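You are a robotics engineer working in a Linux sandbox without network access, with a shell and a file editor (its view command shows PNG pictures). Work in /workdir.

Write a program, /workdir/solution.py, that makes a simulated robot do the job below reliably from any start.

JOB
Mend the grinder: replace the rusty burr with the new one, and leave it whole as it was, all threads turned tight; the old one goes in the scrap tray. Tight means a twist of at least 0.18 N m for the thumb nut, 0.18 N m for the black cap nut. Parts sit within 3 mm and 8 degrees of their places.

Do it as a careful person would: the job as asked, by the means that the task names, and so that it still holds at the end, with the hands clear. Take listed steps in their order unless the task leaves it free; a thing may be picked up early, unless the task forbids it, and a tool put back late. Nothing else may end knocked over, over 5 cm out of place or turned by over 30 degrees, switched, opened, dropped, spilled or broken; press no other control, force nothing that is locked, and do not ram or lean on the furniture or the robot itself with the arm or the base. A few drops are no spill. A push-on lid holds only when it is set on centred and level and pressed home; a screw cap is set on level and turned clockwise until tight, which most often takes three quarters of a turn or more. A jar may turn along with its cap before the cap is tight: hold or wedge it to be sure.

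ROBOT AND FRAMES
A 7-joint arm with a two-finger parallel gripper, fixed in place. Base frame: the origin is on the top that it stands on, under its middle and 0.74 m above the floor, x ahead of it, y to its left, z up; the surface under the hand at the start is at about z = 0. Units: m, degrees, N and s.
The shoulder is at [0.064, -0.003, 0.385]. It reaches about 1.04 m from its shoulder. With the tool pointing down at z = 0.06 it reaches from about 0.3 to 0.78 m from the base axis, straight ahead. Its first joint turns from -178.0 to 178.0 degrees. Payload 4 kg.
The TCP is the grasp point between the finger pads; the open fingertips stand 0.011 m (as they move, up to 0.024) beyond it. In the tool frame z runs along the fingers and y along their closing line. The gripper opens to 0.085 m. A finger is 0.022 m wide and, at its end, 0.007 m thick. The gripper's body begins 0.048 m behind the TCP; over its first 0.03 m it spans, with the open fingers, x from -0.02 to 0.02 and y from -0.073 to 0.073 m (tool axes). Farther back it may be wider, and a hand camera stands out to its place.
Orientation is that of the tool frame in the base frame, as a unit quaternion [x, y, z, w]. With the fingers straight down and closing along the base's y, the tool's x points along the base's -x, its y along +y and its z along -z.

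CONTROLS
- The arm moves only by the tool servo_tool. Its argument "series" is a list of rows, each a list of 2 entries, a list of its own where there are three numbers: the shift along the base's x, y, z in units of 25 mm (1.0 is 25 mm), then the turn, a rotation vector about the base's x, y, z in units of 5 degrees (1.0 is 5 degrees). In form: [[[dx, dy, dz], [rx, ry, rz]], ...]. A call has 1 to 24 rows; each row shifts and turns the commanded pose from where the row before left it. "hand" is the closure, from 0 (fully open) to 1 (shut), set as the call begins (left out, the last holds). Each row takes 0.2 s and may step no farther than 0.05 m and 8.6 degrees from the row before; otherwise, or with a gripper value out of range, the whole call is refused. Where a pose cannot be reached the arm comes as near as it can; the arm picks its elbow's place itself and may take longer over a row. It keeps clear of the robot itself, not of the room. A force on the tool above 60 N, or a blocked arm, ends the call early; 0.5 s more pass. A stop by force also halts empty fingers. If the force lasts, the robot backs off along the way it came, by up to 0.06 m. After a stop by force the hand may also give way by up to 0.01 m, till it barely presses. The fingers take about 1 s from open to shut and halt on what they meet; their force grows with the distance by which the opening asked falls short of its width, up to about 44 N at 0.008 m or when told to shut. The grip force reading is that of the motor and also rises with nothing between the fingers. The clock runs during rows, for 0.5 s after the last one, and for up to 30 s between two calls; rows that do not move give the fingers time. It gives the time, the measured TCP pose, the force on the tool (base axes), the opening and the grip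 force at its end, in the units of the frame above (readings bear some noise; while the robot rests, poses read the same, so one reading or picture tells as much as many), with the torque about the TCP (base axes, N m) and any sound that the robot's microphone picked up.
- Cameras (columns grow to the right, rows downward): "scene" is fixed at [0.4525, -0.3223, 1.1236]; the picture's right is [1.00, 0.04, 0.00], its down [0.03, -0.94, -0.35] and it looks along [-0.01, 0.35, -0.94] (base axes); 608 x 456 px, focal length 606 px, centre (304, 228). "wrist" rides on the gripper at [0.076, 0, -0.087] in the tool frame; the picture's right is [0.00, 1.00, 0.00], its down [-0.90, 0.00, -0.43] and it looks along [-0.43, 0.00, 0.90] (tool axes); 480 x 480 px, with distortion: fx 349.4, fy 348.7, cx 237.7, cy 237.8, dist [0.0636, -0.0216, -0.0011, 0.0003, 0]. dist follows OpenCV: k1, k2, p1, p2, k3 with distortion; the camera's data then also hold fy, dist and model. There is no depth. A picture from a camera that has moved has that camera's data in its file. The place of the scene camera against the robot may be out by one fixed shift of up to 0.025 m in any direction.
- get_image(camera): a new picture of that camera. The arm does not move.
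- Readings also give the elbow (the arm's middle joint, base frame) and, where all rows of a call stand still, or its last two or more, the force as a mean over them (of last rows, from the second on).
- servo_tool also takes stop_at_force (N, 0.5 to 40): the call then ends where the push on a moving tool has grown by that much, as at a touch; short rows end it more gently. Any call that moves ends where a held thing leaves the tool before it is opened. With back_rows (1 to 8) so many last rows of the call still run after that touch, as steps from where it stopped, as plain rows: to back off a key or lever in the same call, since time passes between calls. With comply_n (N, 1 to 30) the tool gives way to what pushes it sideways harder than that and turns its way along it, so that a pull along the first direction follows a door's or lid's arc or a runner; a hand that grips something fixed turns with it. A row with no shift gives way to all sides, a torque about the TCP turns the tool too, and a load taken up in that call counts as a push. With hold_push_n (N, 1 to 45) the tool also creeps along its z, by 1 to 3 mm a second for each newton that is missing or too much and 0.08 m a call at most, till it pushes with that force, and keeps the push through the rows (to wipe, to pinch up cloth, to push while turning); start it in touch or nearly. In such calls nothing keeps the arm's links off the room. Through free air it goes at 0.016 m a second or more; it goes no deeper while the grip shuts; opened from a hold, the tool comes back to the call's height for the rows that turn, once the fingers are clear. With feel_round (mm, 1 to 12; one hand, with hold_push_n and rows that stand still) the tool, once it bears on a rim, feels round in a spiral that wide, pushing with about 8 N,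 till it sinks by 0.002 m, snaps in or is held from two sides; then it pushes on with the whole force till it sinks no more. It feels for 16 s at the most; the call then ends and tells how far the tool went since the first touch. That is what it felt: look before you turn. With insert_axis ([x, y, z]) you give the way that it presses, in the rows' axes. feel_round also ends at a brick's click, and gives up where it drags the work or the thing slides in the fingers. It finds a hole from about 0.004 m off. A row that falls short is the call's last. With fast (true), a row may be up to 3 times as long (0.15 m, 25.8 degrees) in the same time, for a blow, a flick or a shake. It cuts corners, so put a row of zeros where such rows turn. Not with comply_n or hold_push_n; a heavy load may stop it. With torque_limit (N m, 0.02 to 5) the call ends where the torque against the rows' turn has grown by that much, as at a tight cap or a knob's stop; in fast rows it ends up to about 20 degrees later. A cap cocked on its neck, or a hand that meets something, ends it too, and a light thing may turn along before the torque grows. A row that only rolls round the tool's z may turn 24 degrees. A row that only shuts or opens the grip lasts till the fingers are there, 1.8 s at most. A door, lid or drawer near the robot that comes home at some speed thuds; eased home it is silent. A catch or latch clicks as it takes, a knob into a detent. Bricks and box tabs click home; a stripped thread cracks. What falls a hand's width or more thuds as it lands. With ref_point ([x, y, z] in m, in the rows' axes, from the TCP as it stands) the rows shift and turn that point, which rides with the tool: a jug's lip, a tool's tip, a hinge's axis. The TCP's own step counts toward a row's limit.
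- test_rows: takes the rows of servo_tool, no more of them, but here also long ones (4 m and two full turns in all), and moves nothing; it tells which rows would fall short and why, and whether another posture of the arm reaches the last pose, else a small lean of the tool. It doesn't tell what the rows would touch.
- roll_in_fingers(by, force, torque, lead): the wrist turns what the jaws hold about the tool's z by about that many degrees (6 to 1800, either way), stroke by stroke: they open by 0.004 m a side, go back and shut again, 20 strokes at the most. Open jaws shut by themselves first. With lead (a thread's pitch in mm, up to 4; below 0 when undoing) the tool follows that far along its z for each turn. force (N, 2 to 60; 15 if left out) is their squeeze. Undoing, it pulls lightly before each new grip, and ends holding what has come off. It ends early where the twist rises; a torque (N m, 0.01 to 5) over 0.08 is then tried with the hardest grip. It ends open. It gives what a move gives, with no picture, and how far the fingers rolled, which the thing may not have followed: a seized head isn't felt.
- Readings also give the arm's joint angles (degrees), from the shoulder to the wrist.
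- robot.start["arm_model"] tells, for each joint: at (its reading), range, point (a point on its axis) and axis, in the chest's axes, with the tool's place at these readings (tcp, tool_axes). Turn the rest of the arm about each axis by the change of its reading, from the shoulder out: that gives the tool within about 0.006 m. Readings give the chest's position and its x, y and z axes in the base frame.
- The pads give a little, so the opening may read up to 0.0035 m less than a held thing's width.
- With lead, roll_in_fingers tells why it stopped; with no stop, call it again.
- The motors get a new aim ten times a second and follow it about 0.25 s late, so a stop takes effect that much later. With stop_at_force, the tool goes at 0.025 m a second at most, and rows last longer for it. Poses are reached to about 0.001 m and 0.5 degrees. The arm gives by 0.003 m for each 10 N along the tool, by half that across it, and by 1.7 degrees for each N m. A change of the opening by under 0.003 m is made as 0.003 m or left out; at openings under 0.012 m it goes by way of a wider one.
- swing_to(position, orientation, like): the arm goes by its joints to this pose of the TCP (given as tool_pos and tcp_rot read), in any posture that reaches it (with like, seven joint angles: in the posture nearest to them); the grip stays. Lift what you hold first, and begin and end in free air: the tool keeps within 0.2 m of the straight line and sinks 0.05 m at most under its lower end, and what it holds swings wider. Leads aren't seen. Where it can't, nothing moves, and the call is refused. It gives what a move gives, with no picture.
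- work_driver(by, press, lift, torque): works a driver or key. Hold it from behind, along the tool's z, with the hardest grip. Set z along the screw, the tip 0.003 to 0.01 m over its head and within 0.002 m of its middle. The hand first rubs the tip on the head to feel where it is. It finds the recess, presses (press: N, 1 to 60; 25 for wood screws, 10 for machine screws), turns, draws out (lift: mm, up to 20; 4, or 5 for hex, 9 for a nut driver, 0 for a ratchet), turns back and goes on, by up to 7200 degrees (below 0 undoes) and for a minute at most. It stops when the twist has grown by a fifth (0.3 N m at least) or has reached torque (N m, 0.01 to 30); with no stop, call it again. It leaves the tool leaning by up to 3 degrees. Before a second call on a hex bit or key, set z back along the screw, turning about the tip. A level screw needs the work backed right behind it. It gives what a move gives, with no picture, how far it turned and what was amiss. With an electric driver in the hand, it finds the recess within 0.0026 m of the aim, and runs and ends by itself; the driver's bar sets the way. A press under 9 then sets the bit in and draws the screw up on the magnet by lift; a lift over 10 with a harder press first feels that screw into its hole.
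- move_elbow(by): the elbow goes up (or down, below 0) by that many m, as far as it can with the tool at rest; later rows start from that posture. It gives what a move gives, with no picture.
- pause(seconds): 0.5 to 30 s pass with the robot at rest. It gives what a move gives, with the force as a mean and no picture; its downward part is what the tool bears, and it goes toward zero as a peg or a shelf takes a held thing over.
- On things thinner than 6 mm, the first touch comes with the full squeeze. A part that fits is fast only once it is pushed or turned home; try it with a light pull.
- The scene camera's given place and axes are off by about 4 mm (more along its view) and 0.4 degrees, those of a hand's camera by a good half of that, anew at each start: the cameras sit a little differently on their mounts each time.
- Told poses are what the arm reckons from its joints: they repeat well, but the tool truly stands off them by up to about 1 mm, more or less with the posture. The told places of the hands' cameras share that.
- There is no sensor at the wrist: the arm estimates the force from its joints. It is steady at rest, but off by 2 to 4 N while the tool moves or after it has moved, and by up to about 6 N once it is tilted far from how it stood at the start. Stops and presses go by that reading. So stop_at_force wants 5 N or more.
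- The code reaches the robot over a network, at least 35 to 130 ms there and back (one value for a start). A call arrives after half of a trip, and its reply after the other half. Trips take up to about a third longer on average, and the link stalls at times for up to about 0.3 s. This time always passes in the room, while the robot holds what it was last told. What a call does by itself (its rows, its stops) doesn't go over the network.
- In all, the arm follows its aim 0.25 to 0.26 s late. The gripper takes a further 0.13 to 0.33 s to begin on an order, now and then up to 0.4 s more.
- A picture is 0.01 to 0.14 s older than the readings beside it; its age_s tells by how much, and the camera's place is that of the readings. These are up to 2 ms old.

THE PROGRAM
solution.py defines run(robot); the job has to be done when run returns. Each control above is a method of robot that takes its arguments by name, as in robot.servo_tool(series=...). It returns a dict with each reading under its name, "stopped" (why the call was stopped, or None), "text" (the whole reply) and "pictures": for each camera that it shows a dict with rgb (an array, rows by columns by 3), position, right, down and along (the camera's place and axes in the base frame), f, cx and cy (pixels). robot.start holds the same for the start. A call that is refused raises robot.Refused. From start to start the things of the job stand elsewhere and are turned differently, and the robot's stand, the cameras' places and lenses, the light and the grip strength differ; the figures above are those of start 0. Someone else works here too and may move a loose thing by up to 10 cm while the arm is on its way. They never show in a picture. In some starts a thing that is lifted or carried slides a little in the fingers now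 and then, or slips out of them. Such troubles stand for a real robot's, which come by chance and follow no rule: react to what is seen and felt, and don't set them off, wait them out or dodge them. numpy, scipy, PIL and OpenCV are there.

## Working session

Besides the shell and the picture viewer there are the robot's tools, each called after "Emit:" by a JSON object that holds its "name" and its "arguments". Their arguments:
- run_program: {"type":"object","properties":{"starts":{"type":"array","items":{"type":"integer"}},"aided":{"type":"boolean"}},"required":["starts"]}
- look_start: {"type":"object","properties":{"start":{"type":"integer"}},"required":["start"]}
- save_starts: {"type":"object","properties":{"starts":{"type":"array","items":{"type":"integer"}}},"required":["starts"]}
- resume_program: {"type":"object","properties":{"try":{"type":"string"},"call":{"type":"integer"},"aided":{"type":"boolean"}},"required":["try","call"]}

Start 0 reads:
time: 0.0
tool_pos: [0.2826, 0.3509, 0.3611]
tcp_rot: [0.0, 1.0, 0.0, 0.0]
contact_force: [0.0, 0.0, 0.0]
wrist_torque: [0.0, 0.0, 0.0]
finger_gap: 0.0852
grasp_force: 0.0
joint angles: [55.1, 17.2, -3.2, 94.6, 1.0, 68.3, 121.5]
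elbow: [0.1351, 0.0989, 0.7871]
chest position: [-0.0, -0.0003, 0.3851]
chest axes: [[1.0, -0.0004, 0.0], [0.0004, 1.0, 0.0], [0.0, 0.0, 1.0]]
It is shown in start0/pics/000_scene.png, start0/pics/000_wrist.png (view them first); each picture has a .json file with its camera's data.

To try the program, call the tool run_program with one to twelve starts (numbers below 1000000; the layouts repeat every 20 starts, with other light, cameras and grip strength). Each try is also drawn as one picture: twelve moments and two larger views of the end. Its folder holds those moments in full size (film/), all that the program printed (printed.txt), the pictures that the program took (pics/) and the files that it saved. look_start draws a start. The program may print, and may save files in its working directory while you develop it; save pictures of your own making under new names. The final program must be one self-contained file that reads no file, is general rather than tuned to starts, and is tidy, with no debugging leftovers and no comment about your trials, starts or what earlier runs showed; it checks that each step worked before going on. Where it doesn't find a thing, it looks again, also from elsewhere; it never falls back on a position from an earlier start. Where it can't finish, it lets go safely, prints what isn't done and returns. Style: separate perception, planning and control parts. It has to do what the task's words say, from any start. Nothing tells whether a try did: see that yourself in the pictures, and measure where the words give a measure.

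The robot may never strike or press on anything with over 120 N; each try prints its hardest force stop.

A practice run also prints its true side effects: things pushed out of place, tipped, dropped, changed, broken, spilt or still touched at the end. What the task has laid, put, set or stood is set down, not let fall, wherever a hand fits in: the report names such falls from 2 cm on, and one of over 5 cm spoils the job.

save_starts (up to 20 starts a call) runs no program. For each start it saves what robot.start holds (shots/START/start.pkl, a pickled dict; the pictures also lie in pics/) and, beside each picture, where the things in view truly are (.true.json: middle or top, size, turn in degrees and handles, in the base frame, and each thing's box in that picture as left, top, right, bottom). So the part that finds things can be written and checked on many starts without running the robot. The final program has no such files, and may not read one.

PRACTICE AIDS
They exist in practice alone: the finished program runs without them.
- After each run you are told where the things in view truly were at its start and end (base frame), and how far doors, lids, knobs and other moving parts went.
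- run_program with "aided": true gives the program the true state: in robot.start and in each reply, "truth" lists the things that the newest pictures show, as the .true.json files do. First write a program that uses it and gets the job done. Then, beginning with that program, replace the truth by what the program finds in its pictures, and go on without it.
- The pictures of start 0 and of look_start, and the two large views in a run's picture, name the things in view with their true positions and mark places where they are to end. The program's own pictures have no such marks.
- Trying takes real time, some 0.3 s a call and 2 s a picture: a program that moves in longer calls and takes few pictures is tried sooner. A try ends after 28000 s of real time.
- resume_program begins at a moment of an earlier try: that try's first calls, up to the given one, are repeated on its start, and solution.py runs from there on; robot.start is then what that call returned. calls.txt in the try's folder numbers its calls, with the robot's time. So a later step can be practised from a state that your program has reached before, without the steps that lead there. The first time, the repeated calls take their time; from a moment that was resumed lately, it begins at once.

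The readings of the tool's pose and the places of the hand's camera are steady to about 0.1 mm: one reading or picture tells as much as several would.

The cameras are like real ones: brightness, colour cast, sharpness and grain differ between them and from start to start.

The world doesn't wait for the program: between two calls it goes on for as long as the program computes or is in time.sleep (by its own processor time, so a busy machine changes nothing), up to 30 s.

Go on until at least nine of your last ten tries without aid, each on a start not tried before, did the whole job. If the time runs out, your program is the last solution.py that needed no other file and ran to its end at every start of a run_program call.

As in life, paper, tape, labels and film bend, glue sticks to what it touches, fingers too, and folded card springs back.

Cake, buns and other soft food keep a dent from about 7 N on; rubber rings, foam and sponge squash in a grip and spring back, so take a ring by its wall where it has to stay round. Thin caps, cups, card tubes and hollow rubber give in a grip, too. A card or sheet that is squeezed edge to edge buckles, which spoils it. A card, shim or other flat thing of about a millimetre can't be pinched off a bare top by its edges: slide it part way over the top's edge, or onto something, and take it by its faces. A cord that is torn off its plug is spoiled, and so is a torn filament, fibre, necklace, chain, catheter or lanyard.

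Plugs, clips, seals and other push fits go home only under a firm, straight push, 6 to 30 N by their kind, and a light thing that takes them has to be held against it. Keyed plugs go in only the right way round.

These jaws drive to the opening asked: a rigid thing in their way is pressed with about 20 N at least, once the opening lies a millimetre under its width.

```bash
cd /workdir; ls -laR . | head -50; cat start0/pics/*.json; nproc; python3 -c "import cv2, numpy, scipy; print(cv2.__version__, numpy.__version__, scipy.__version__)"; python3 --version
```

```text
.:
total 16
drwxr-xr-x  4 agent agent 4096 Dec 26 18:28 .
drwxr-xr-x 22 root  root  4096 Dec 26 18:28 ..
drwxr-xr-x  2 agent agent 4096 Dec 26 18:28 pics
drwxr-xr-x  3 agent agent 4096 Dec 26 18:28 start0

./pics:
total 8
drwxr-xr-x 2 agent agent 4096 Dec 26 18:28 .
drwxr-xr-x 4 agent agent 4096 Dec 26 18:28 ..

./start0:
total 12
drwxr-xr-x 3 agent agent 4096 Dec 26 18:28 .
drwxr-xr-x 4 agent agent 4096 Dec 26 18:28 ..
drwxr-xr-x 2 agent agent 4096 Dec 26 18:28 pics

./start0/pics:
total 628
drwxr-xr-x 2 agent agent   4096 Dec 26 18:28 .
drwxr-xr-x 3 agent agent   4096 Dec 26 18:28 ..
-rw-r--r-- 1 agent agent    197 Jan  1  1970 000_scene.json
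-rw-r--r-- 1 agent agent 332479 Jan  1  1970 000_scene.png
-rw-r--r-- 1 agent agent    274 Jan  1  1970 000_wrist.json
-rw-r--r-- 1 agent agent 287045 Jan  1  1970 000_wrist.png
{"position": [0.4525, -0.3223, 1.1236], "right": [0.9993, 0.0371, 0.0], "down": [0.0347, -0.935, -0.3529], "along": [-0.0131, 0.3527, -0.9357], "f": 605.6, "cx": 304.0, "cy": 228.0, "age_s": 0.066}{"position": [0.2067, 0.3505, 0.4476], "right": [-0.0007, 1.0, -0.0002], "down": [0.9023, 0.0007, 0.431], "along": [0.4311, 0.0002, -0.9023], "f": 349.4, "cx": 237.7, "cy": 237.8, "fy": 348.7, "dist": [0.0636, -0.0216, -0.0011, 0.0003, 0], "model": "radial", "age_s": 0.018}2
4.12.0 2.3.5 1.16.1
Python 3.13.15
```

View /workdir/start0/pics/000_scene.png

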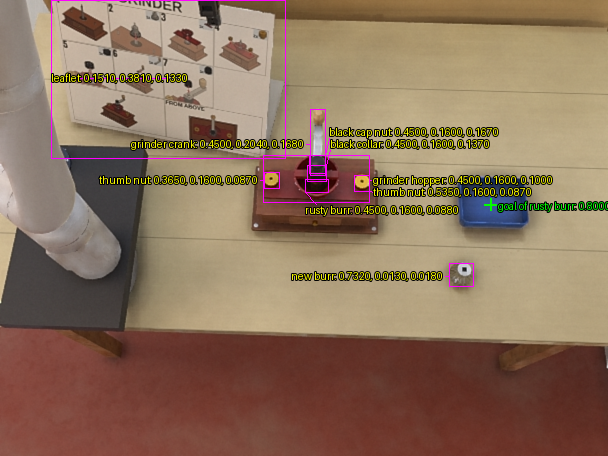

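View /workdir/start0/pics/000_wrist.png

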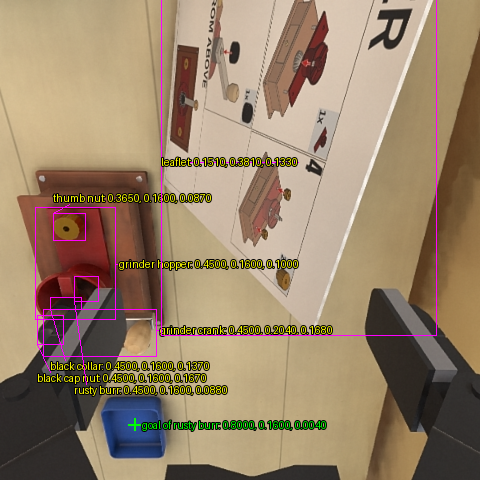

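Emit:
{"name": "save_starts", "arguments": {"starts": [0,1,2,3,4,5,6,7,8,9,10,11,12,13,14,15,16,17,18,19]}}

```text
shots/0: start.pkl, pics/000_scene.true.json, pics/000_wrist.true.json
shots/1: start.pkl, pics/000_scene.true.json, pics/000_wrist.true.json
shots/2: start.pkl, pics/000_scene.true.json, pics/000_wrist.true.json
shots/3: start.pkl, pics/000_scene.true.json, pics/000_wrist.true.json
shots/4: start.pkl, pics/000_scene.true.json, pics/000_wrist.true.json
shots/5: start.pkl, pics/000_scene.true.json, pics/000_wrist.true.json
shots/6: start.pkl, pics/000_scene.true.json, pics/000_wrist.true.json
shots/7: start.pkl, pics/000_scene.true.json, pics/000_wrist.true.json
shots/8: start.pkl, pics/000_scene.true.json, pics/000_wrist.true.json
shots/9: start.pkl, pics/000_scene.true.json, pics/000_wrist.true.json
shots/10: start.pkl, pics/000_scene.true.json, pics/000_wrist.true.json
shots/11: start.pkl, pics/000_scene.true.json, pics/000_wrist.true.json
shots/12: start.pkl, pics/000_scene.true.json, pics/000_wrist.true.json
shots/13: start.pkl, pics/000_scene.true.json, pics/000_wrist.true.json
shots/14: start.pkl, pics/000_scene.true.json, pics/000_wrist.true.json
shots/15: start.pkl, pics/000_scene.true.json, pics/000_wrist.true.json
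shots/16: start.pkl, pics/000_scene.true.json, pics/000_wrist.true.json
shots/17: start.pkl, pics/000_scene.true.json, pics/000_wrist.true.json
shots/18: start.pkl, pics/000_scene.true.json, pics/000_wrist.true.json
shots/19: start.pkl, pics/000_scene.true.json, pics/000_wrist.true.json
```

```bash
cd /workdir; ls -R shots/0; cat shots/0/pics/000_scene.true.json; echo; python3 -c "
import pickle
d=pickle.load(open('shots/0/start.pkl','rb'))
for k,v in d.items():
    if k=='pictures':
        for c,p in v.items():
            print(c,{a:(b if a!='rgb' else b.shape) for a,b in p.items()})
    else: print(k,repr(v))
"
```

```text
shots/0:
pics
start.pkl

shots/0/pics:
000_scene.json
000_scene.png
000_scene.true.json
000_wrist.json
000_wrist.png
000_wrist.true.json
{"time_s": 0.0, "things": [{"name": "new burr", "centre": [0.732, 0.013, 0.018], "size": [0.044, 0.044, 0.036], "yaw": -91.0, "tilt": 0, "foot_top_z": [0.0, 0.036], "box": [449, 263, 473, 286]}, {"name": "grinder hopper", "centre": [0.45, 0.16, 0.1], "size": [0.2, 0.084, 0.06], "yaw": 0.0, "tilt": 0, "foot_top_z": [0.07, 0.13], "box": [263, 155, 369, 202]}, {"name": "black collar", "centre": [0.45, 0.16, 0.137], "size": [0.034, 0.034, 0.014], "yaw": 0.0, "tilt": 0, "foot_top_z": [0.13, 0.144], "box": [307, 165, 326, 181]}, {"name": "grinder crank", "centre": [0.45, 0.204, 0.168], "size": [0.112, 0.024, 0.048], "yaw": 90.0, "tilt": 0, "foot_top_z": [0.144, 0.192], "box": [310, 109, 325, 175]}, {"name": "thumb nut", "centre": [0.365, 0.16, 0.087], "size": [0.027, 0.027, 0.022], "yaw": 0.0, "tilt": 0, "foot_top_z": [0.076, 0.098], "box": [264, 172, 279, 188]}, {"name": "thumb nut", "centre": [0.535, 0.16, 0.087], "size": [0.027, 0.027, 0.022], "yaw": 0.0, "tilt": 0, "foot_top_z": [0.076, 0.098], "box": [354, 175, 369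, 191]}, {"name": "black cap nut", "centre": [0.45, 0.16, 0.167], "size": [0.027, 0.027, 0.022], "yaw": 0.0, "tilt": 0, "foot_top_z": [0.156, 0.178], "box": [309, 155, 325, 173]}, {"name": "rusty burr", "centre": [0.45, 0.16, 0.088], "size": [0.044, 0.044, 0.036], "yaw": 0.0, "tilt": 0, "foot_top_z": [0.07, 0.106], "box": [305, 179, 328, 192]}, {"name": "bmill scrap", "top": [0.8, 0.16, 0.004], "size": [0.124, 0.094], "yaw": 0.0}, {"name": "leaflet", "centre": [0.151, 0.381, 0.133], "size": [0.42, 0.193, 0.265], "yaw": -10.0, "tilt": 0, "foot_top_z": [0.0, 0.265], "box": [51, 0, 285, 158]}]}
stopped None
text 'time: 0.0\ntool_pos: [0.2826, 0.3509, 0.3611]\ntcp_rot: [0.0, 1.0, 0.0, 0.0]\ncontact_force: [0.0, 0.0, 0.0]\nwrist_torque: [0.0, 0.0, 0.0]\nfinger_gap: 0.0852\ngrasp_force: 0.0\njoint angles: [55.1, 17.2, -3.2, 94.6, 1.0, 68.3, 121.5]\nelbow: [0.1351, 0.0989, 0.7871]\nchest position: [-0.0, -0.0003, 0.3851]\nchest axes: [[1.0, -0.0004, 0.0], [0.0004, 1.0, 0.0], [0.0, 0.0, 1.0]]'
time 0.0
tool_pos [0.2826, 0.3509, 0.3611]
tcp_rot [0.0, 1.0, 0.0, 0.0]
contact_force [0.0, 0.0, 0.0]
wrist_torque [0.0, 0.0, 0.0]
finger_gap 0.0852
grasp_force 0.0
joint angles [55.1, 17.2, -3.2, 94.6, 1.0, 68.3, 121.5]
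elbow [0.1351, 0.0989, 0.7871]
chest position [-0.0, -0.0003, 0.3851]
chest axes [[1.0, -0.0004, 0.0], [0.0004, 1.0, 0.0], [0.0, 0.0, 1.0]]
scene {'position': array([ 0.4525, -0.3223,  1.1236]), 'right': array([0.9993, 0.0371, 0.    ]), 'down': array([ 0.0347, -0.935 , -0.3529]), 'along': array([-0.0131,  0.3527, -0.9357]), 'f': 605.6, 'cx': 304.0, 'cy': 228.0, 'age_s': 0.066, 'rgb': (456, 608, 3)}
wrist {'position': array([0.2067, 0.3505, 0.4476]), 'right': array([-7.e-04,  1.e+00, -2.e-04]), 'down': array([9.023e-01, 7.000e-04, 4.310e-01]), 'along': array([ 4.311e-01,  2.000e-04, -9.023e-01]), 'f': 349.4, 'cx': 237.7, 'cy': 237.8, 'fy': 348.7, 'dist': array([ 0.0636, -0.0216, -0.0011,  0.0003,  0.    ]), 'model': 'radial', 'age_s': 0.018, 'rgb': (480, 480, 3)}
arm_model {'at': [55.06, 17.2, -3.17, 94.55, 1.01, 68.28, 121.52], 'range': [[-175.0, 175.0], [-126.0, 126.0], [-175.0, 175.0], [2.0, 145.0], [-175.0, 175.0], [-117.0, 117.0], [-175.0, 175.0]], 'point': [[0.06, 0.0, -0.1283], [0.0644, -0.0031, 0.0], [0.1053, 0.0443, 0.201], [0.1355, 0.0986, 0.4021], [0.2313, 0.267, 0.3251], [0.2827, 0.351, 0.2859], [0.2825, 0.3511, 0.1184]], 'axis': [[0.0, 0.0, 1.0], [-0.8198, 0.5727, 0.0], [-0.1693, -0.2424, -0.9553], [-0.8487, 0.5286, 0.0163], [-0.486, -0.7918, 0.3701], [-0.8523, 0.5231, 0.0], [0.0, 0.0001, 1.0]], 'slides': [False, False, False, False, False, False, False], 'tcp': [0.2825, 0.351, -0.0237], 'tool_axes': [[-1.0, 0.0004, 0.0001], [0.0004, 1.0, -0.0001], [0.0, -0.0001, -1.0]]}
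```

```bash
cd /workdir; python3 -c "
import pickle,json,numpy as np,cv2
ims=[];ws=[]
for s in range(20):
    d=pickle.load(open(f'shots/{s}/start.pkl','rb'))
    t=json.load(open(f'shots/{s}/pics/000_scene.true.json'))
    print('==',s,d['tool_pos'],d['tcp_rot'],d['joint angles'],d['pictures']['scene']['position'],d['pictures']['scene']['f'], d['chest position'])
    for th in t['things']:
        print('   ',th['name'],th.get('centre',th.get('top')),th['size'],th['yaw'])
    im=d['pictures']['scene']['rgb'].copy(); cv2.putText(im,str(s),(5,440),0,1,(255,255,0),2); ims.append(im)
    im=d['pictures']['wrist']['rgb'].copy(); cv2.putText(im,str(s),(5,440),0,1,(255,255,0),2); ws.append(im)
import os; os.makedirs('v',exist_ok=True)
for k in range(0,20,6):
    g=ims[k:k+6]
    while len(g)<6: g.append(np.zeros_like(g[0]))
    cv2.imwrite(f'v/sc{k}.png',np.vstack([np.hstack(g[:3]),np.hstack(g[3:])])[...,::-1])
cv2.imwrite('v/ws.png',cv2.resize(np.vstack([np.hstack(ws[i:i+5]) for i in range(0,20,5)]),None,fx=.75,fy=.75)[...,::-1])
"
```

```text
== 0 [0.2826, 0.3509, 0.3611] [0.0, 1.0, 0.0, 0.0] [55.1, 17.2, -3.2, 94.6, 1.0, 68.3, 121.5] [ 0.4525 -0.3223  1.1236] 605.6 [-0.0, -0.0003, 0.3851]
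    new burr [0.732, 0.013, 0.018] [0.044, 0.044, 0.036] -91.0
    grinder hopper [0.45, 0.16, 0.1] [0.2, 0.084, 0.06] 0.0
    black collar [0.45, 0.16, 0.137] [0.034, 0.034, 0.014] 0.0
    grinder crank [0.45, 0.204, 0.168] [0.112, 0.024, 0.048] 90.0
    thumb nut [0.365, 0.16, 0.087] [0.027, 0.027, 0.022] 0.0
    thumb nut [0.535, 0.16, 0.087] [0.027, 0.027, 0.022] 0.0
    black cap nut [0.45, 0.16, 0.167] [0.027, 0.027, 0.022] 0.0
    rusty burr [0.45, 0.16, 0.088] [0.044, 0.044, 0.036] 0.0
    bmill scrap [0.8, 0.16, 0.004] [0.124, 0.094] 0.0
    leaflet [0.151, 0.381, 0.133] [0.42, 0.193, 0.265] -10.0
== 1 [0.3071, 0.2856, 0.4177] [0.0, 1.0, 0.0, 0.001] [46.7, 9.9, -2.8, 93.4, 0.6, 76.7, 130.5] [0.5545 0.6286 1.1419] 626.4 [-0.0001, -0.0, 0.3848]
    new burr [0.395, 0.423, 0.018] [0.044, 0.044, 0.036] -112.0
    grinder hopper [0.5, 0.29, 0.1] [0.2, 0.084, 0.06] -180.0
    black collar [0.5, 0.29, 0.137] [0.034, 0.034, 0.014] 180.0
    grinder crank [0.5, 0.246, 0.168] [0.112, 0.024, 0.048] -90.0
    thumb nut [0.585, 0.29, 0.087] [0.027, 0.027, 0.022] -180.0
    thumb nut [0.415, 0.29, 0.087] [0.027, 0.027, 0.022] -180.0
    black cap nut [0.5, 0.29, 0.167] [0.027, 0.027, 0.022] -180.0
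    rusty burr [0.5, 0.29, 0.088] [0.044, 0.044, 0.036] -180.0
    bmill scrap [0.233, 0.404, 0.004] [0.124, 0.094] -108.0
    scrap tray [0.233, 0.404, 0.015] [0.13, 0.1, 0.03] -108.0
== 2 [0.3685, 0.3203, 0.3823] [0.0, 1.0, 0.0, -0.001] [41.7, 20.2, -6.0, 86.3, 2.1, 73.7, 132.1] [0.483  0.6586 1.0679] 583.4 [-0.0001, -0.0, 0.3849]
    new burr [0.555, 0.428, 0.018] [0.044, 0.044, 0.036] 127.0
    grinder hopper [0.55, 0.29, 0.1] [0.2, 0.084, 0.06] -180.0
    black collar [0.55, 0.29, 0.137] [0.034, 0.034, 0.014] 180.0
    grinder crank [0.55, 0.246, 0.168] [0.112, 0.024, 0.048] -90.0
    thumb nut [0.635, 0.29, 0.087] [0.027, 0.027, 0.022] -180.0
    thumb nut [0.465, 0.29, 0.087] [0.027, 0.027, 0.022] -180.0
    black cap nut [0.55, 0.29, 0.167] [0.027, 0.027, 0.022] -180.0
    rusty burr [0.55, 0.29, 0.088] [0.044, 0.044, 0.036] -180.0
    bmill scrap [0.304, 0.336, 0.004] [0.124, 0.094] 4.0
    scrap tray [0.304, 0.336, 0.015] [0.13, 0.1, 0.03] 4.0
== 3 [0.2377, 0.4377, 0.4001] [0.0, 1.0, 0.001, 0.001] [69.7, 22.8, 3.0, 78.7, -1.1, 78.3, 113.2] [0.5793 0.7324 1.0858] 626.4 [-0.0, 0.0001, 0.3848]
    new burr [0.511, 0.457, 0.018] [0.044, 0.044, 0.036] 105.0
    grinder hopper [0.55, 0.34, 0.1] [0.2, 0.084, 0.06] -180.0
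    black collar [0.55, 0.34, 0.137] [0.034, 0.034, 0.014] 180.0
    grinder crank [0.55, 0.296, 0.168] [0.112, 0.024, 0.048] -90.0
    thumb nut [0.635, 0.34, 0.087] [0.027, 0.027, 0.022] -180.0
    thumb nut [0.465, 0.34, 0.087] [0.027, 0.027, 0.022] -180.0
    black cap nut [0.55, 0.34, 0.167] [0.027, 0.027, 0.022] -180.0
    rusty burr [0.55, 0.34, 0.088] [0.044, 0.044, 0.036] -180.0
    bmill scrap [0.2, 0.34, 0.004] [0.124, 0.094] 180.0
    scrap tray [0.2, 0.34, 0.015] [0.13, 0.1, 0.03] 180.0
== 4 [0.4637, -0.1025, 0.3873] [0.0, 1.0, 0.0, 0.0] [23.8, 20.6, 53.6, 92.4, -17.0, 75.6, -147.6] [ 0.627  -0.2831  1.4615] 626.4 [0.0, 0.0001, 0.3848]
    new burr [0.634, -0.017, 0.018] [0.044, 0.044, 0.036] -140.0
    grinder hopper [0.45, 0.16, 0.1] [0.2, 0.084, 0.06] 0.0
    black collar [0.45, 0.16, 0.137] [0.034, 0.034, 0.014] 0.0
    grinder crank [0.45, 0.204, 0.168] [0.112, 0.024, 0.048] 90.0
    thumb nut [0.365, 0.16, 0.087] [0.027, 0.027, 0.022] 0.0
    thumb nut [0.535, 0.16, 0.087] [0.027, 0.027, 0.022] 0.0
    black cap nut [0.45, 0.16, 0.167] [0.027, 0.027, 0.022] 0.0
    rusty burr [0.45, 0.16, 0.088] [0.044, 0.044, 0.036] 0.0
    bmill scrap [0.8, 0.16, 0.004] [0.124, 0.094] 0.0
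== 5 [0.2868, -0.3595, 0.4364] [0.0, 1.0, 0.0, 0.0] [-55.0, 15.6, 4.0, 82.5, -1.1, 82.0, -121.0] [-0.2726 -1.0504  0.7343] 508.4 [0.0001, -0.0001, 0.3849]
    new burr [0.232, -0.681, 0.018] [0.044, 0.044, 0.036] 141.0
    grinder hopper [0.11, -0.5, 0.1] [0.2, 0.084, 0.06] -90.0
    black collar [0.11, -0.5, 0.137] [0.034, 0.034, 0.014] -90.0
    grinder crank [0.154, -0.5, 0.168] [0.112, 0.024, 0.048] 0.0
    thumb nut [0.11, -0.415, 0.087] [0.027, 0.027, 0.022] -90.0
    thumb nut [0.11, -0.585, 0.087] [0.027, 0.027, 0.022] -90.0
    black cap nut [0.11, -0.5, 0.167] [0.027, 0.027, 0.022] -90.0
    rusty burr [0.11, -0.5, 0.088] [0.044, 0.044, 0.036] -90.0
    bmill scrap [0.105, -0.718, 0.004] [0.124, 0.094] 151.0
    leaflet [0.341, -0.244, 0.133] [0.42, 0.193, 0.265] -88.0
== 6 [0.45, -0.0919, 0.4258] [0.001, 1.0, 0.0, 0.0] [3.4, 12.8, 21.5, 88.9, -4.7, 79.3, -161.5] [ 0.614  -0.2077  1.1061] 437.8 [-0.0002, -0.0002, 0.3849]
    new burr [0.576, -0.114, 0.018] [0.044, 0.044, 0.036] 126.0
    grinder hopper [0.55, 0.06, 0.1] [0.2, 0.084, 0.06] 0.0
    black collar [0.55, 0.06, 0.137] [0.034, 0.034, 0.014] 0.0
    grinder crank [0.55, 0.104, 0.168] [0.112, 0.024, 0.048] 90.0
    thumb nut [0.465, 0.06, 0.087] [0.027, 0.027, 0.022] 0.0
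    thumb nut [0.635, 0.06, 0.087] [0.027, 0.027, 0.022] 0.0
    black cap nut [0.55, 0.06, 0.167] [0.027, 0.027, 0.022] 0.0
    rusty burr [0.55, 0.06, 0.088] [0.044, 0.044, 0.036] 0.0
    bmill scrap [0.758, 0.039, 0.004] [0.124, 0.094] 170.0
== 7 [0.2457, 0.3922, 0.3862] [0.0, 1.0, 0.0, 0.001] [61.0, 18.5, -4.9, 87.9, 1.7, 73.6, 113.9] [-0.0563  0.873   0.7819] 542.2 [-0.0, -0.0, 0.3848]
    new burr [0.179, 0.434, 0.018] [0.044, 0.044, 0.036] 71.0
    grinder hopper [0.5, 0.29, 0.1] [0.2, 0.084, 0.06] -180.0
    black collar [0.5, 0.29, 0.137] [0.034, 0.034, 0.014] 180.0
    grinder crank [0.5, 0.246, 0.168] [0.112, 0.024, 0.048] -90.0
    thumb nut [0.585, 0.29, 0.087] [0.027, 0.027, 0.022] -180.0
    thumb nut [0.415, 0.29, 0.087] [0.027, 0.027, 0.022] -180.0
    black cap nut [0.5, 0.29, 0.167] [0.027, 0.027, 0.022] -180.0
    rusty burr [0.5, 0.29, 0.088] [0.044, 0.044, 0.036] -180.0
    bmill scrap [0.274, 0.292, 0.004] [0.124, 0.094] -111.0
    scrap tray [0.274, 0.292, 0.015] [0.13, 0.1, 0.03] -111.0
== 8 [0.5019, 0.2087, 0.4309] [0.001, 1.0, 0.001, 0.0] [3.8, 29.0, -37.7, 69.4, 17.2, 86.9, 141.2] [ 1.2257 -0.1748  0.7616] 613.7 [0.0001, -0.0001, 0.3847]
    new burr [0.441, 0.04, 0.018] [0.044, 0.044, 0.036] 136.0
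    grinder hopper [0.559, -0.148, 0.1] [0.2, 0.084, 0.06] 135.0
    black collar [0.559, -0.148, 0.137] [0.034, 0.034, 0.014] 135.0
    grinder crank [0.528, -0.179, 0.168] [0.112, 0.024, 0.048] -135.0
    thumb nut [0.619, -0.208, 0.087] [0.027, 0.027, 0.022] 135.0
    thumb nut [0.499, -0.088, 0.087] [0.027, 0.027, 0.022] 135.0
    black cap nut [0.559, -0.148, 0.167] [0.027, 0.027, 0.022] 135.0
    rusty burr [0.559, -0.148, 0.088] [0.044, 0.044, 0.036] 135.0
    bmill scrap [0.311, 0.099, 0.004] [0.124, 0.094] 135.0
== 9 [0.4569, 0.0153, 0.4567] [0.0, 1.0, 0.0, 0.0] [-46.9, 33.8, -86.9, 82.6, 33.9, 94.5, 143.6] [0.9315 0.7972 0.9533] 490.6 [-0.0002, -0.0001, 0.3847]
    new burr [0.087, 0.415, 0.018] [0.044, 0.044, 0.036] 27.0
    grinder hopper [0.5, 0.29, 0.1] [0.2, 0.084, 0.06] -180.0
    black collar [0.5, 0.29, 0.137] [0.034, 0.034, 0.014] 180.0
    grinder crank [0.5, 0.246, 0.168] [0.112, 0.024, 0.048] -90.0
    thumb nut [0.585, 0.29, 0.087] [0.027, 0.027, 0.022] -180.0
    thumb nut [0.415, 0.29, 0.087] [0.027, 0.027, 0.022] -180.0
    black cap nut [0.5, 0.29, 0.167] [0.027, 0.027, 0.022] -180.0
    rusty burr [0.5, 0.29, 0.088] [0.044, 0.044, 0.036] -180.0
    bmill scrap [0.15, 0.29, 0.004] [0.124, 0.094] 180.0
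== 10 [0.4539, 0.0736, 0.401] [0.0, 1.0, 0.0, 0.0] [-33.2, 25.1, -64.4, 90.6, 22.9, 78.9, 146.4] [ 0.3643 -0.3304  1.1066] 626.4 [-0.0, 0.0, 0.3848]
    new burr [0.617, 0.0, 0.018] [0.044, 0.044, 0.036] -57.0
    grinder hopper [0.45, 0.16, 0.1] [0.2, 0.084, 0.06] 0.0
    black collar [0.45, 0.16, 0.137] [0.034, 0.034, 0.014] 0.0
    grinder crank [0.45, 0.204, 0.168] [0.112, 0.024, 0.048] 90.0
    thumb nut [0.365, 0.16, 0.087] [0.027, 0.027, 0.022] 0.0
    thumb nut [0.535, 0.16, 0.087] [0.027, 0.027, 0.022] 0.0
    black cap nut [0.45, 0.16, 0.167] [0.027, 0.027, 0.022] 0.0
    rusty burr [0.45, 0.16, 0.088] [0.044, 0.044, 0.036] 0.0
    bmill scrap [0.8, 0.16, 0.004] [0.124, 0.094] 0.0
== 11 [0.3791, 0.2606, 0.4628] [0.0, 1.0, 0.0, 0.0] [34.1, 13.8, -6.6, 80.2, 1.6, 86.1, 139.4] [0.588  0.6756 1.0977] 570.9 [0.0, 0.0001, 0.3848]
    new burr [0.532, 0.436, 0.018] [0.044, 0.044, 0.036] 75.0
    grinder hopper [0.55, 0.29, 0.1] [0.2, 0.084, 0.06] -180.0
    black collar [0.55, 0.29, 0.137] [0.034, 0.034, 0.014] 180.0
    grinder crank [0.55, 0.246, 0.168] [0.112, 0.024, 0.048] -90.0
    thumb nut [0.635, 0.29, 0.087] [0.027, 0.027, 0.022] -180.0
    thumb nut [0.465, 0.29, 0.087] [0.027, 0.027, 0.022] -180.0
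    black cap nut [0.55, 0.29, 0.167] [0.027, 0.027, 0.022] -180.0
    rusty burr [0.55, 0.29, 0.088] [0.044, 0.044, 0.036] -180.0
    bmill scrap [0.348, 0.294, 0.004] [0.124, 0.094] -85.0
== 12 [0.253, 0.3838, 0.4579] [0.0, 1.0, 0.0, 0.0] [65.7, 15.9, 3.6, 78.1, -1.0, 86.0, 117.9] [0.4637 0.5975 1.1497] 612.0 [0.0001, -0.0, 0.3849]
    new burr [0.237, 0.31, 0.018] [0.044, 0.044, 0.036] 13.0
    grinder hopper [0.45, 0.34, 0.1] [0.2, 0.084, 0.06] -180.0
    black collar [0.45, 0.34, 0.137] [0.034, 0.034, 0.014] 180.0
    grinder crank [0.45, 0.296, 0.168] [0.112, 0.024, 0.048] -90.0
    thumb nut [0.535, 0.34, 0.087] [0.027, 0.027, 0.022] -180.0
    thumb nut [0.365, 0.34, 0.087] [0.027, 0.027, 0.022] -180.0
    black cap nut [0.45, 0.34, 0.167] [0.027, 0.027, 0.022] -180.0
    rusty burr [0.45, 0.34, 0.088] [0.044, 0.044, 0.036] -180.0
    bmill scrap [0.136, 0.484, 0.004] [0.124, 0.094] 171.0
== 13 [0.5021, 0.2076, 0.4414] [0.0, 1.0, 0.0, 0.0] [4.1, 28.9, -37.6, 67.6, 17.2, 88.9, 141.6] [ 0.7021 -0.0895  1.1317] 589.2 [-0.0, -0.0001, 0.3851]
    new burr [0.494, 0.004, 0.018] [0.044, 0.044, 0.036] 77.0
    grinder hopper [0.34, -0.15, 0.1] [0.2, 0.084, 0.06] 90.0
    black collar [0.34, -0.15, 0.137] [0.034, 0.034, 0.014] 90.0
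    grinder crank [0.296, -0.15, 0.168] [0.112, 0.024, 0.048] 180.0
    thumb nut [0.34, -0.235, 0.087] [0.027, 0.027, 0.022] 90.0
    thumb nut [0.34, -0.065, 0.087] [0.027, 0.027, 0.022] 90.0
    black cap nut [0.34, -0.15, 0.167] [0.027, 0.027, 0.022] 90.0
    rusty burr [0.34, -0.15, 0.088] [0.044, 0.044, 0.036] 90.0
    bmill scrap [0.34, 0.2, 0.004] [0.124, 0.094] 90.0
== 14 [0.4509, 0.0922, 0.4613] [0.0, 1.0, 0.002, 0.0] [-31.7, 24.6, -69.3, 81.1, 22.8, 89.6, 144.3] [ 0.861  -0.4948  0.8944] 564.6 [0.0, -0.0, 0.385]
    new burr [0.72, 0.129, 0.018] [0.044, 0.044, 0.036] 4.0
    grinder hopper [0.55, 0.06, 0.1] [0.2, 0.084, 0.06] 0.0
    black collar [0.55, 0.06, 0.137] [0.034, 0.034, 0.014] 0.0
    grinder crank [0.55, 0.104, 0.168] [0.112, 0.024, 0.048] 90.0
    thumb nut [0.465, 0.06, 0.087] [0.027, 0.027, 0.022] 0.0
    thumb nut [0.635, 0.06, 0.087] [0.027, 0.027, 0.022] 0.0
    black cap nut [0.55, 0.06, 0.167] [0.027, 0.027, 0.022] 0.0
    rusty burr [0.55, 0.06, 0.088] [0.044, 0.044, 0.036] 0.0
    bmill scrap [0.716, -0.069, 0.004] [0.124, 0.094] -173.0
== 15 [0.5319, -0.1121, 0.375] [0.001, 1.0, 0.0, 0.001] [16.4, 30.6, 49.9, 80.6, -23.4, 79.4, -146.2] [ 0.7723 -0.4462  1.4395] 626.4 [0.0, 0.0001, 0.3848]
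    new burr [0.309, -0.274, 0.018] [0.044, 0.044, 0.036] 93.0
    grinder hopper [0.24, -0.5, 0.1] [0.2, 0.084, 0.06] 90.0
    black collar [0.24, -0.5, 0.137] [0.034, 0.034, 0.014] 90.0
    grinder crank [0.196, -0.5, 0.168] [0.112, 0.024, 0.048] 180.0
    thumb nut [0.24, -0.585, 0.087] [0.027, 0.027, 0.022] 90.0
    thumb nut [0.24, -0.415, 0.087] [0.027, 0.027, 0.022] 90.0
    black cap nut [0.24, -0.5, 0.167] [0.027, 0.027, 0.022] 90.0
    rusty burr [0.24, -0.5, 0.088] [0.044, 0.044, 0.036] 90.0
    bmill scrap [0.24, -0.15, 0.004] [0.124, 0.094] 90.0
== 16 [0.458, -0.0393, 0.4004] [0.0, 1.0, 0.0, 0.0] [123.1, -50.5, 75.4, 93.8, 49.1, 98.7, 134.6] [1.1817 0.6988 0.7726] 505.2 [0.0001, -0.0, 0.3847]
    new burr [0.354, 0.385, 0.018] [0.044, 0.044, 0.036] 102.0
    grinder hopper [0.55, 0.34, 0.1] [0.2, 0.084, 0.06] -180.0
    black collar [0.55, 0.34, 0.137] [0.034, 0.034, 0.014] 180.0
    grinder crank [0.55, 0.296, 0.168] [0.112, 0.024, 0.048] -90.0
    thumb nut [0.635, 0.34, 0.087] [0.027, 0.027, 0.022] -180.0
    thumb nut [0.465, 0.34, 0.087] [0.027, 0.027, 0.022] -180.0
    black cap nut [0.55, 0.34, 0.167] [0.027, 0.027, 0.022] -180.0
    rusty burr [0.55, 0.34, 0.088] [0.044, 0.044, 0.036] -180.0
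    bmill scrap [0.2, 0.34, 0.004] [0.124, 0.094] 180.0
== 17 [0.395, 0.1812, 0.3644] [0.001, 1.0, -0.001, 0.001] [-5.8, 17.6, -44.4, 99.2, 13.2, 68.6, 137.8] [ 1.0504 -0.6229  1.2349] 626.4 [0.0001, -0.0, 0.385]
    new burr [0.634, -0.127, 0.018] [0.044, 0.044, 0.036] 138.0
    grinder hopper [0.55, 0.06, 0.1] [0.2, 0.084, 0.06] 0.0
    black collar [0.55, 0.06, 0.137] [0.034, 0.034, 0.014] 0.0
    grinder crank [0.55, 0.104, 0.168] [0.112, 0.024, 0.048] 90.0
    thumb nut [0.465, 0.06, 0.087] [0.027, 0.027, 0.022] 0.0
    thumb nut [0.635, 0.06, 0.087] [0.027, 0.027, 0.022] 0.0
    black cap nut [0.55, 0.06, 0.167] [0.027, 0.027, 0.022] 0.0
    rusty burr [0.55, 0.06, 0.088] [0.044, 0.044, 0.036] 0.0
    bmill scrap [0.754, 0.07, 0.004] [0.124, 0.094] -162.0
    leaflet [0.293, 0.285, 0.133] [0.42, 0.193, 0.265] -11.0
== 18 [0.4647, 0.1545, 0.3733] [0.001, 1.0, 0.001, 0.0] [-11.9, 26.1, -48.9, 88.7, 20.1, 74.4, 140.3] [0.6109 0.7529 1.1476] 588.1 [-0.0, 0.0, 0.3848]
    new burr [0.313, 0.462, 0.018] [0.044, 0.044, 0.036] 81.0
    grinder hopper [0.55, 0.34, 0.1] [0.2, 0.084, 0.06] -180.0
    black collar [0.55, 0.34, 0.137] [0.034, 0.034, 0.014] 180.0
    grinder crank [0.55, 0.296, 0.168] [0.112, 0.024, 0.048] -90.0
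    thumb nut [0.635, 0.34, 0.087] [0.027, 0.027, 0.022] -180.0
    thumb nut [0.465, 0.34, 0.087] [0.027, 0.027, 0.022] -180.0
    black cap nut [0.55, 0.34, 0.167] [0.027, 0.027, 0.022] -180.0
    rusty burr [0.55, 0.34, 0.088] [0.044, 0.044, 0.036] -180.0
    bmill scrap [0.2, 0.34, 0.004] [0.124, 0.094] 180.0
== 19 [0.5269, -0.1137, 0.3578] [-0.001, 1.0, 0.0, -0.001] [13.9, 29.7, 44.7, 83.5, -21.0, 75.6, -147.5] [0.4325 0.5543 1.0327] 463.9 [0.0001, -0.0001, 0.3847]
    new burr [0.572, 0.447, 0.018] [0.044, 0.044, 0.036] -23.0
    grinder hopper [0.55, 0.29, 0.1] [0.2, 0.084, 0.06] -180.0
    black collar [0.55, 0.29, 0.137] [0.034, 0.034, 0.014] 180.0
    grinder crank [0.55, 0.246, 0.168] [0.112, 0.024, 0.048] -90.0
    thumb nut [0.635, 0.29, 0.087] [0.027, 0.027, 0.022] -180.0
    thumb nut [0.465, 0.29, 0.087] [0.027, 0.027, 0.022] -180.0
    black cap nut [0.55, 0.29, 0.167] [0.027, 0.027, 0.022] -180.0
    rusty burr [0.55, 0.29, 0.088] [0.044, 0.044, 0.036] -180.0
    bmill scrap [0.433, 0.436, 0.004] [0.124, 0.094] 105.0
    leaflet [0.647, -0.013, 0.133] [0.42, 0.193, 0.265] -180.0
```

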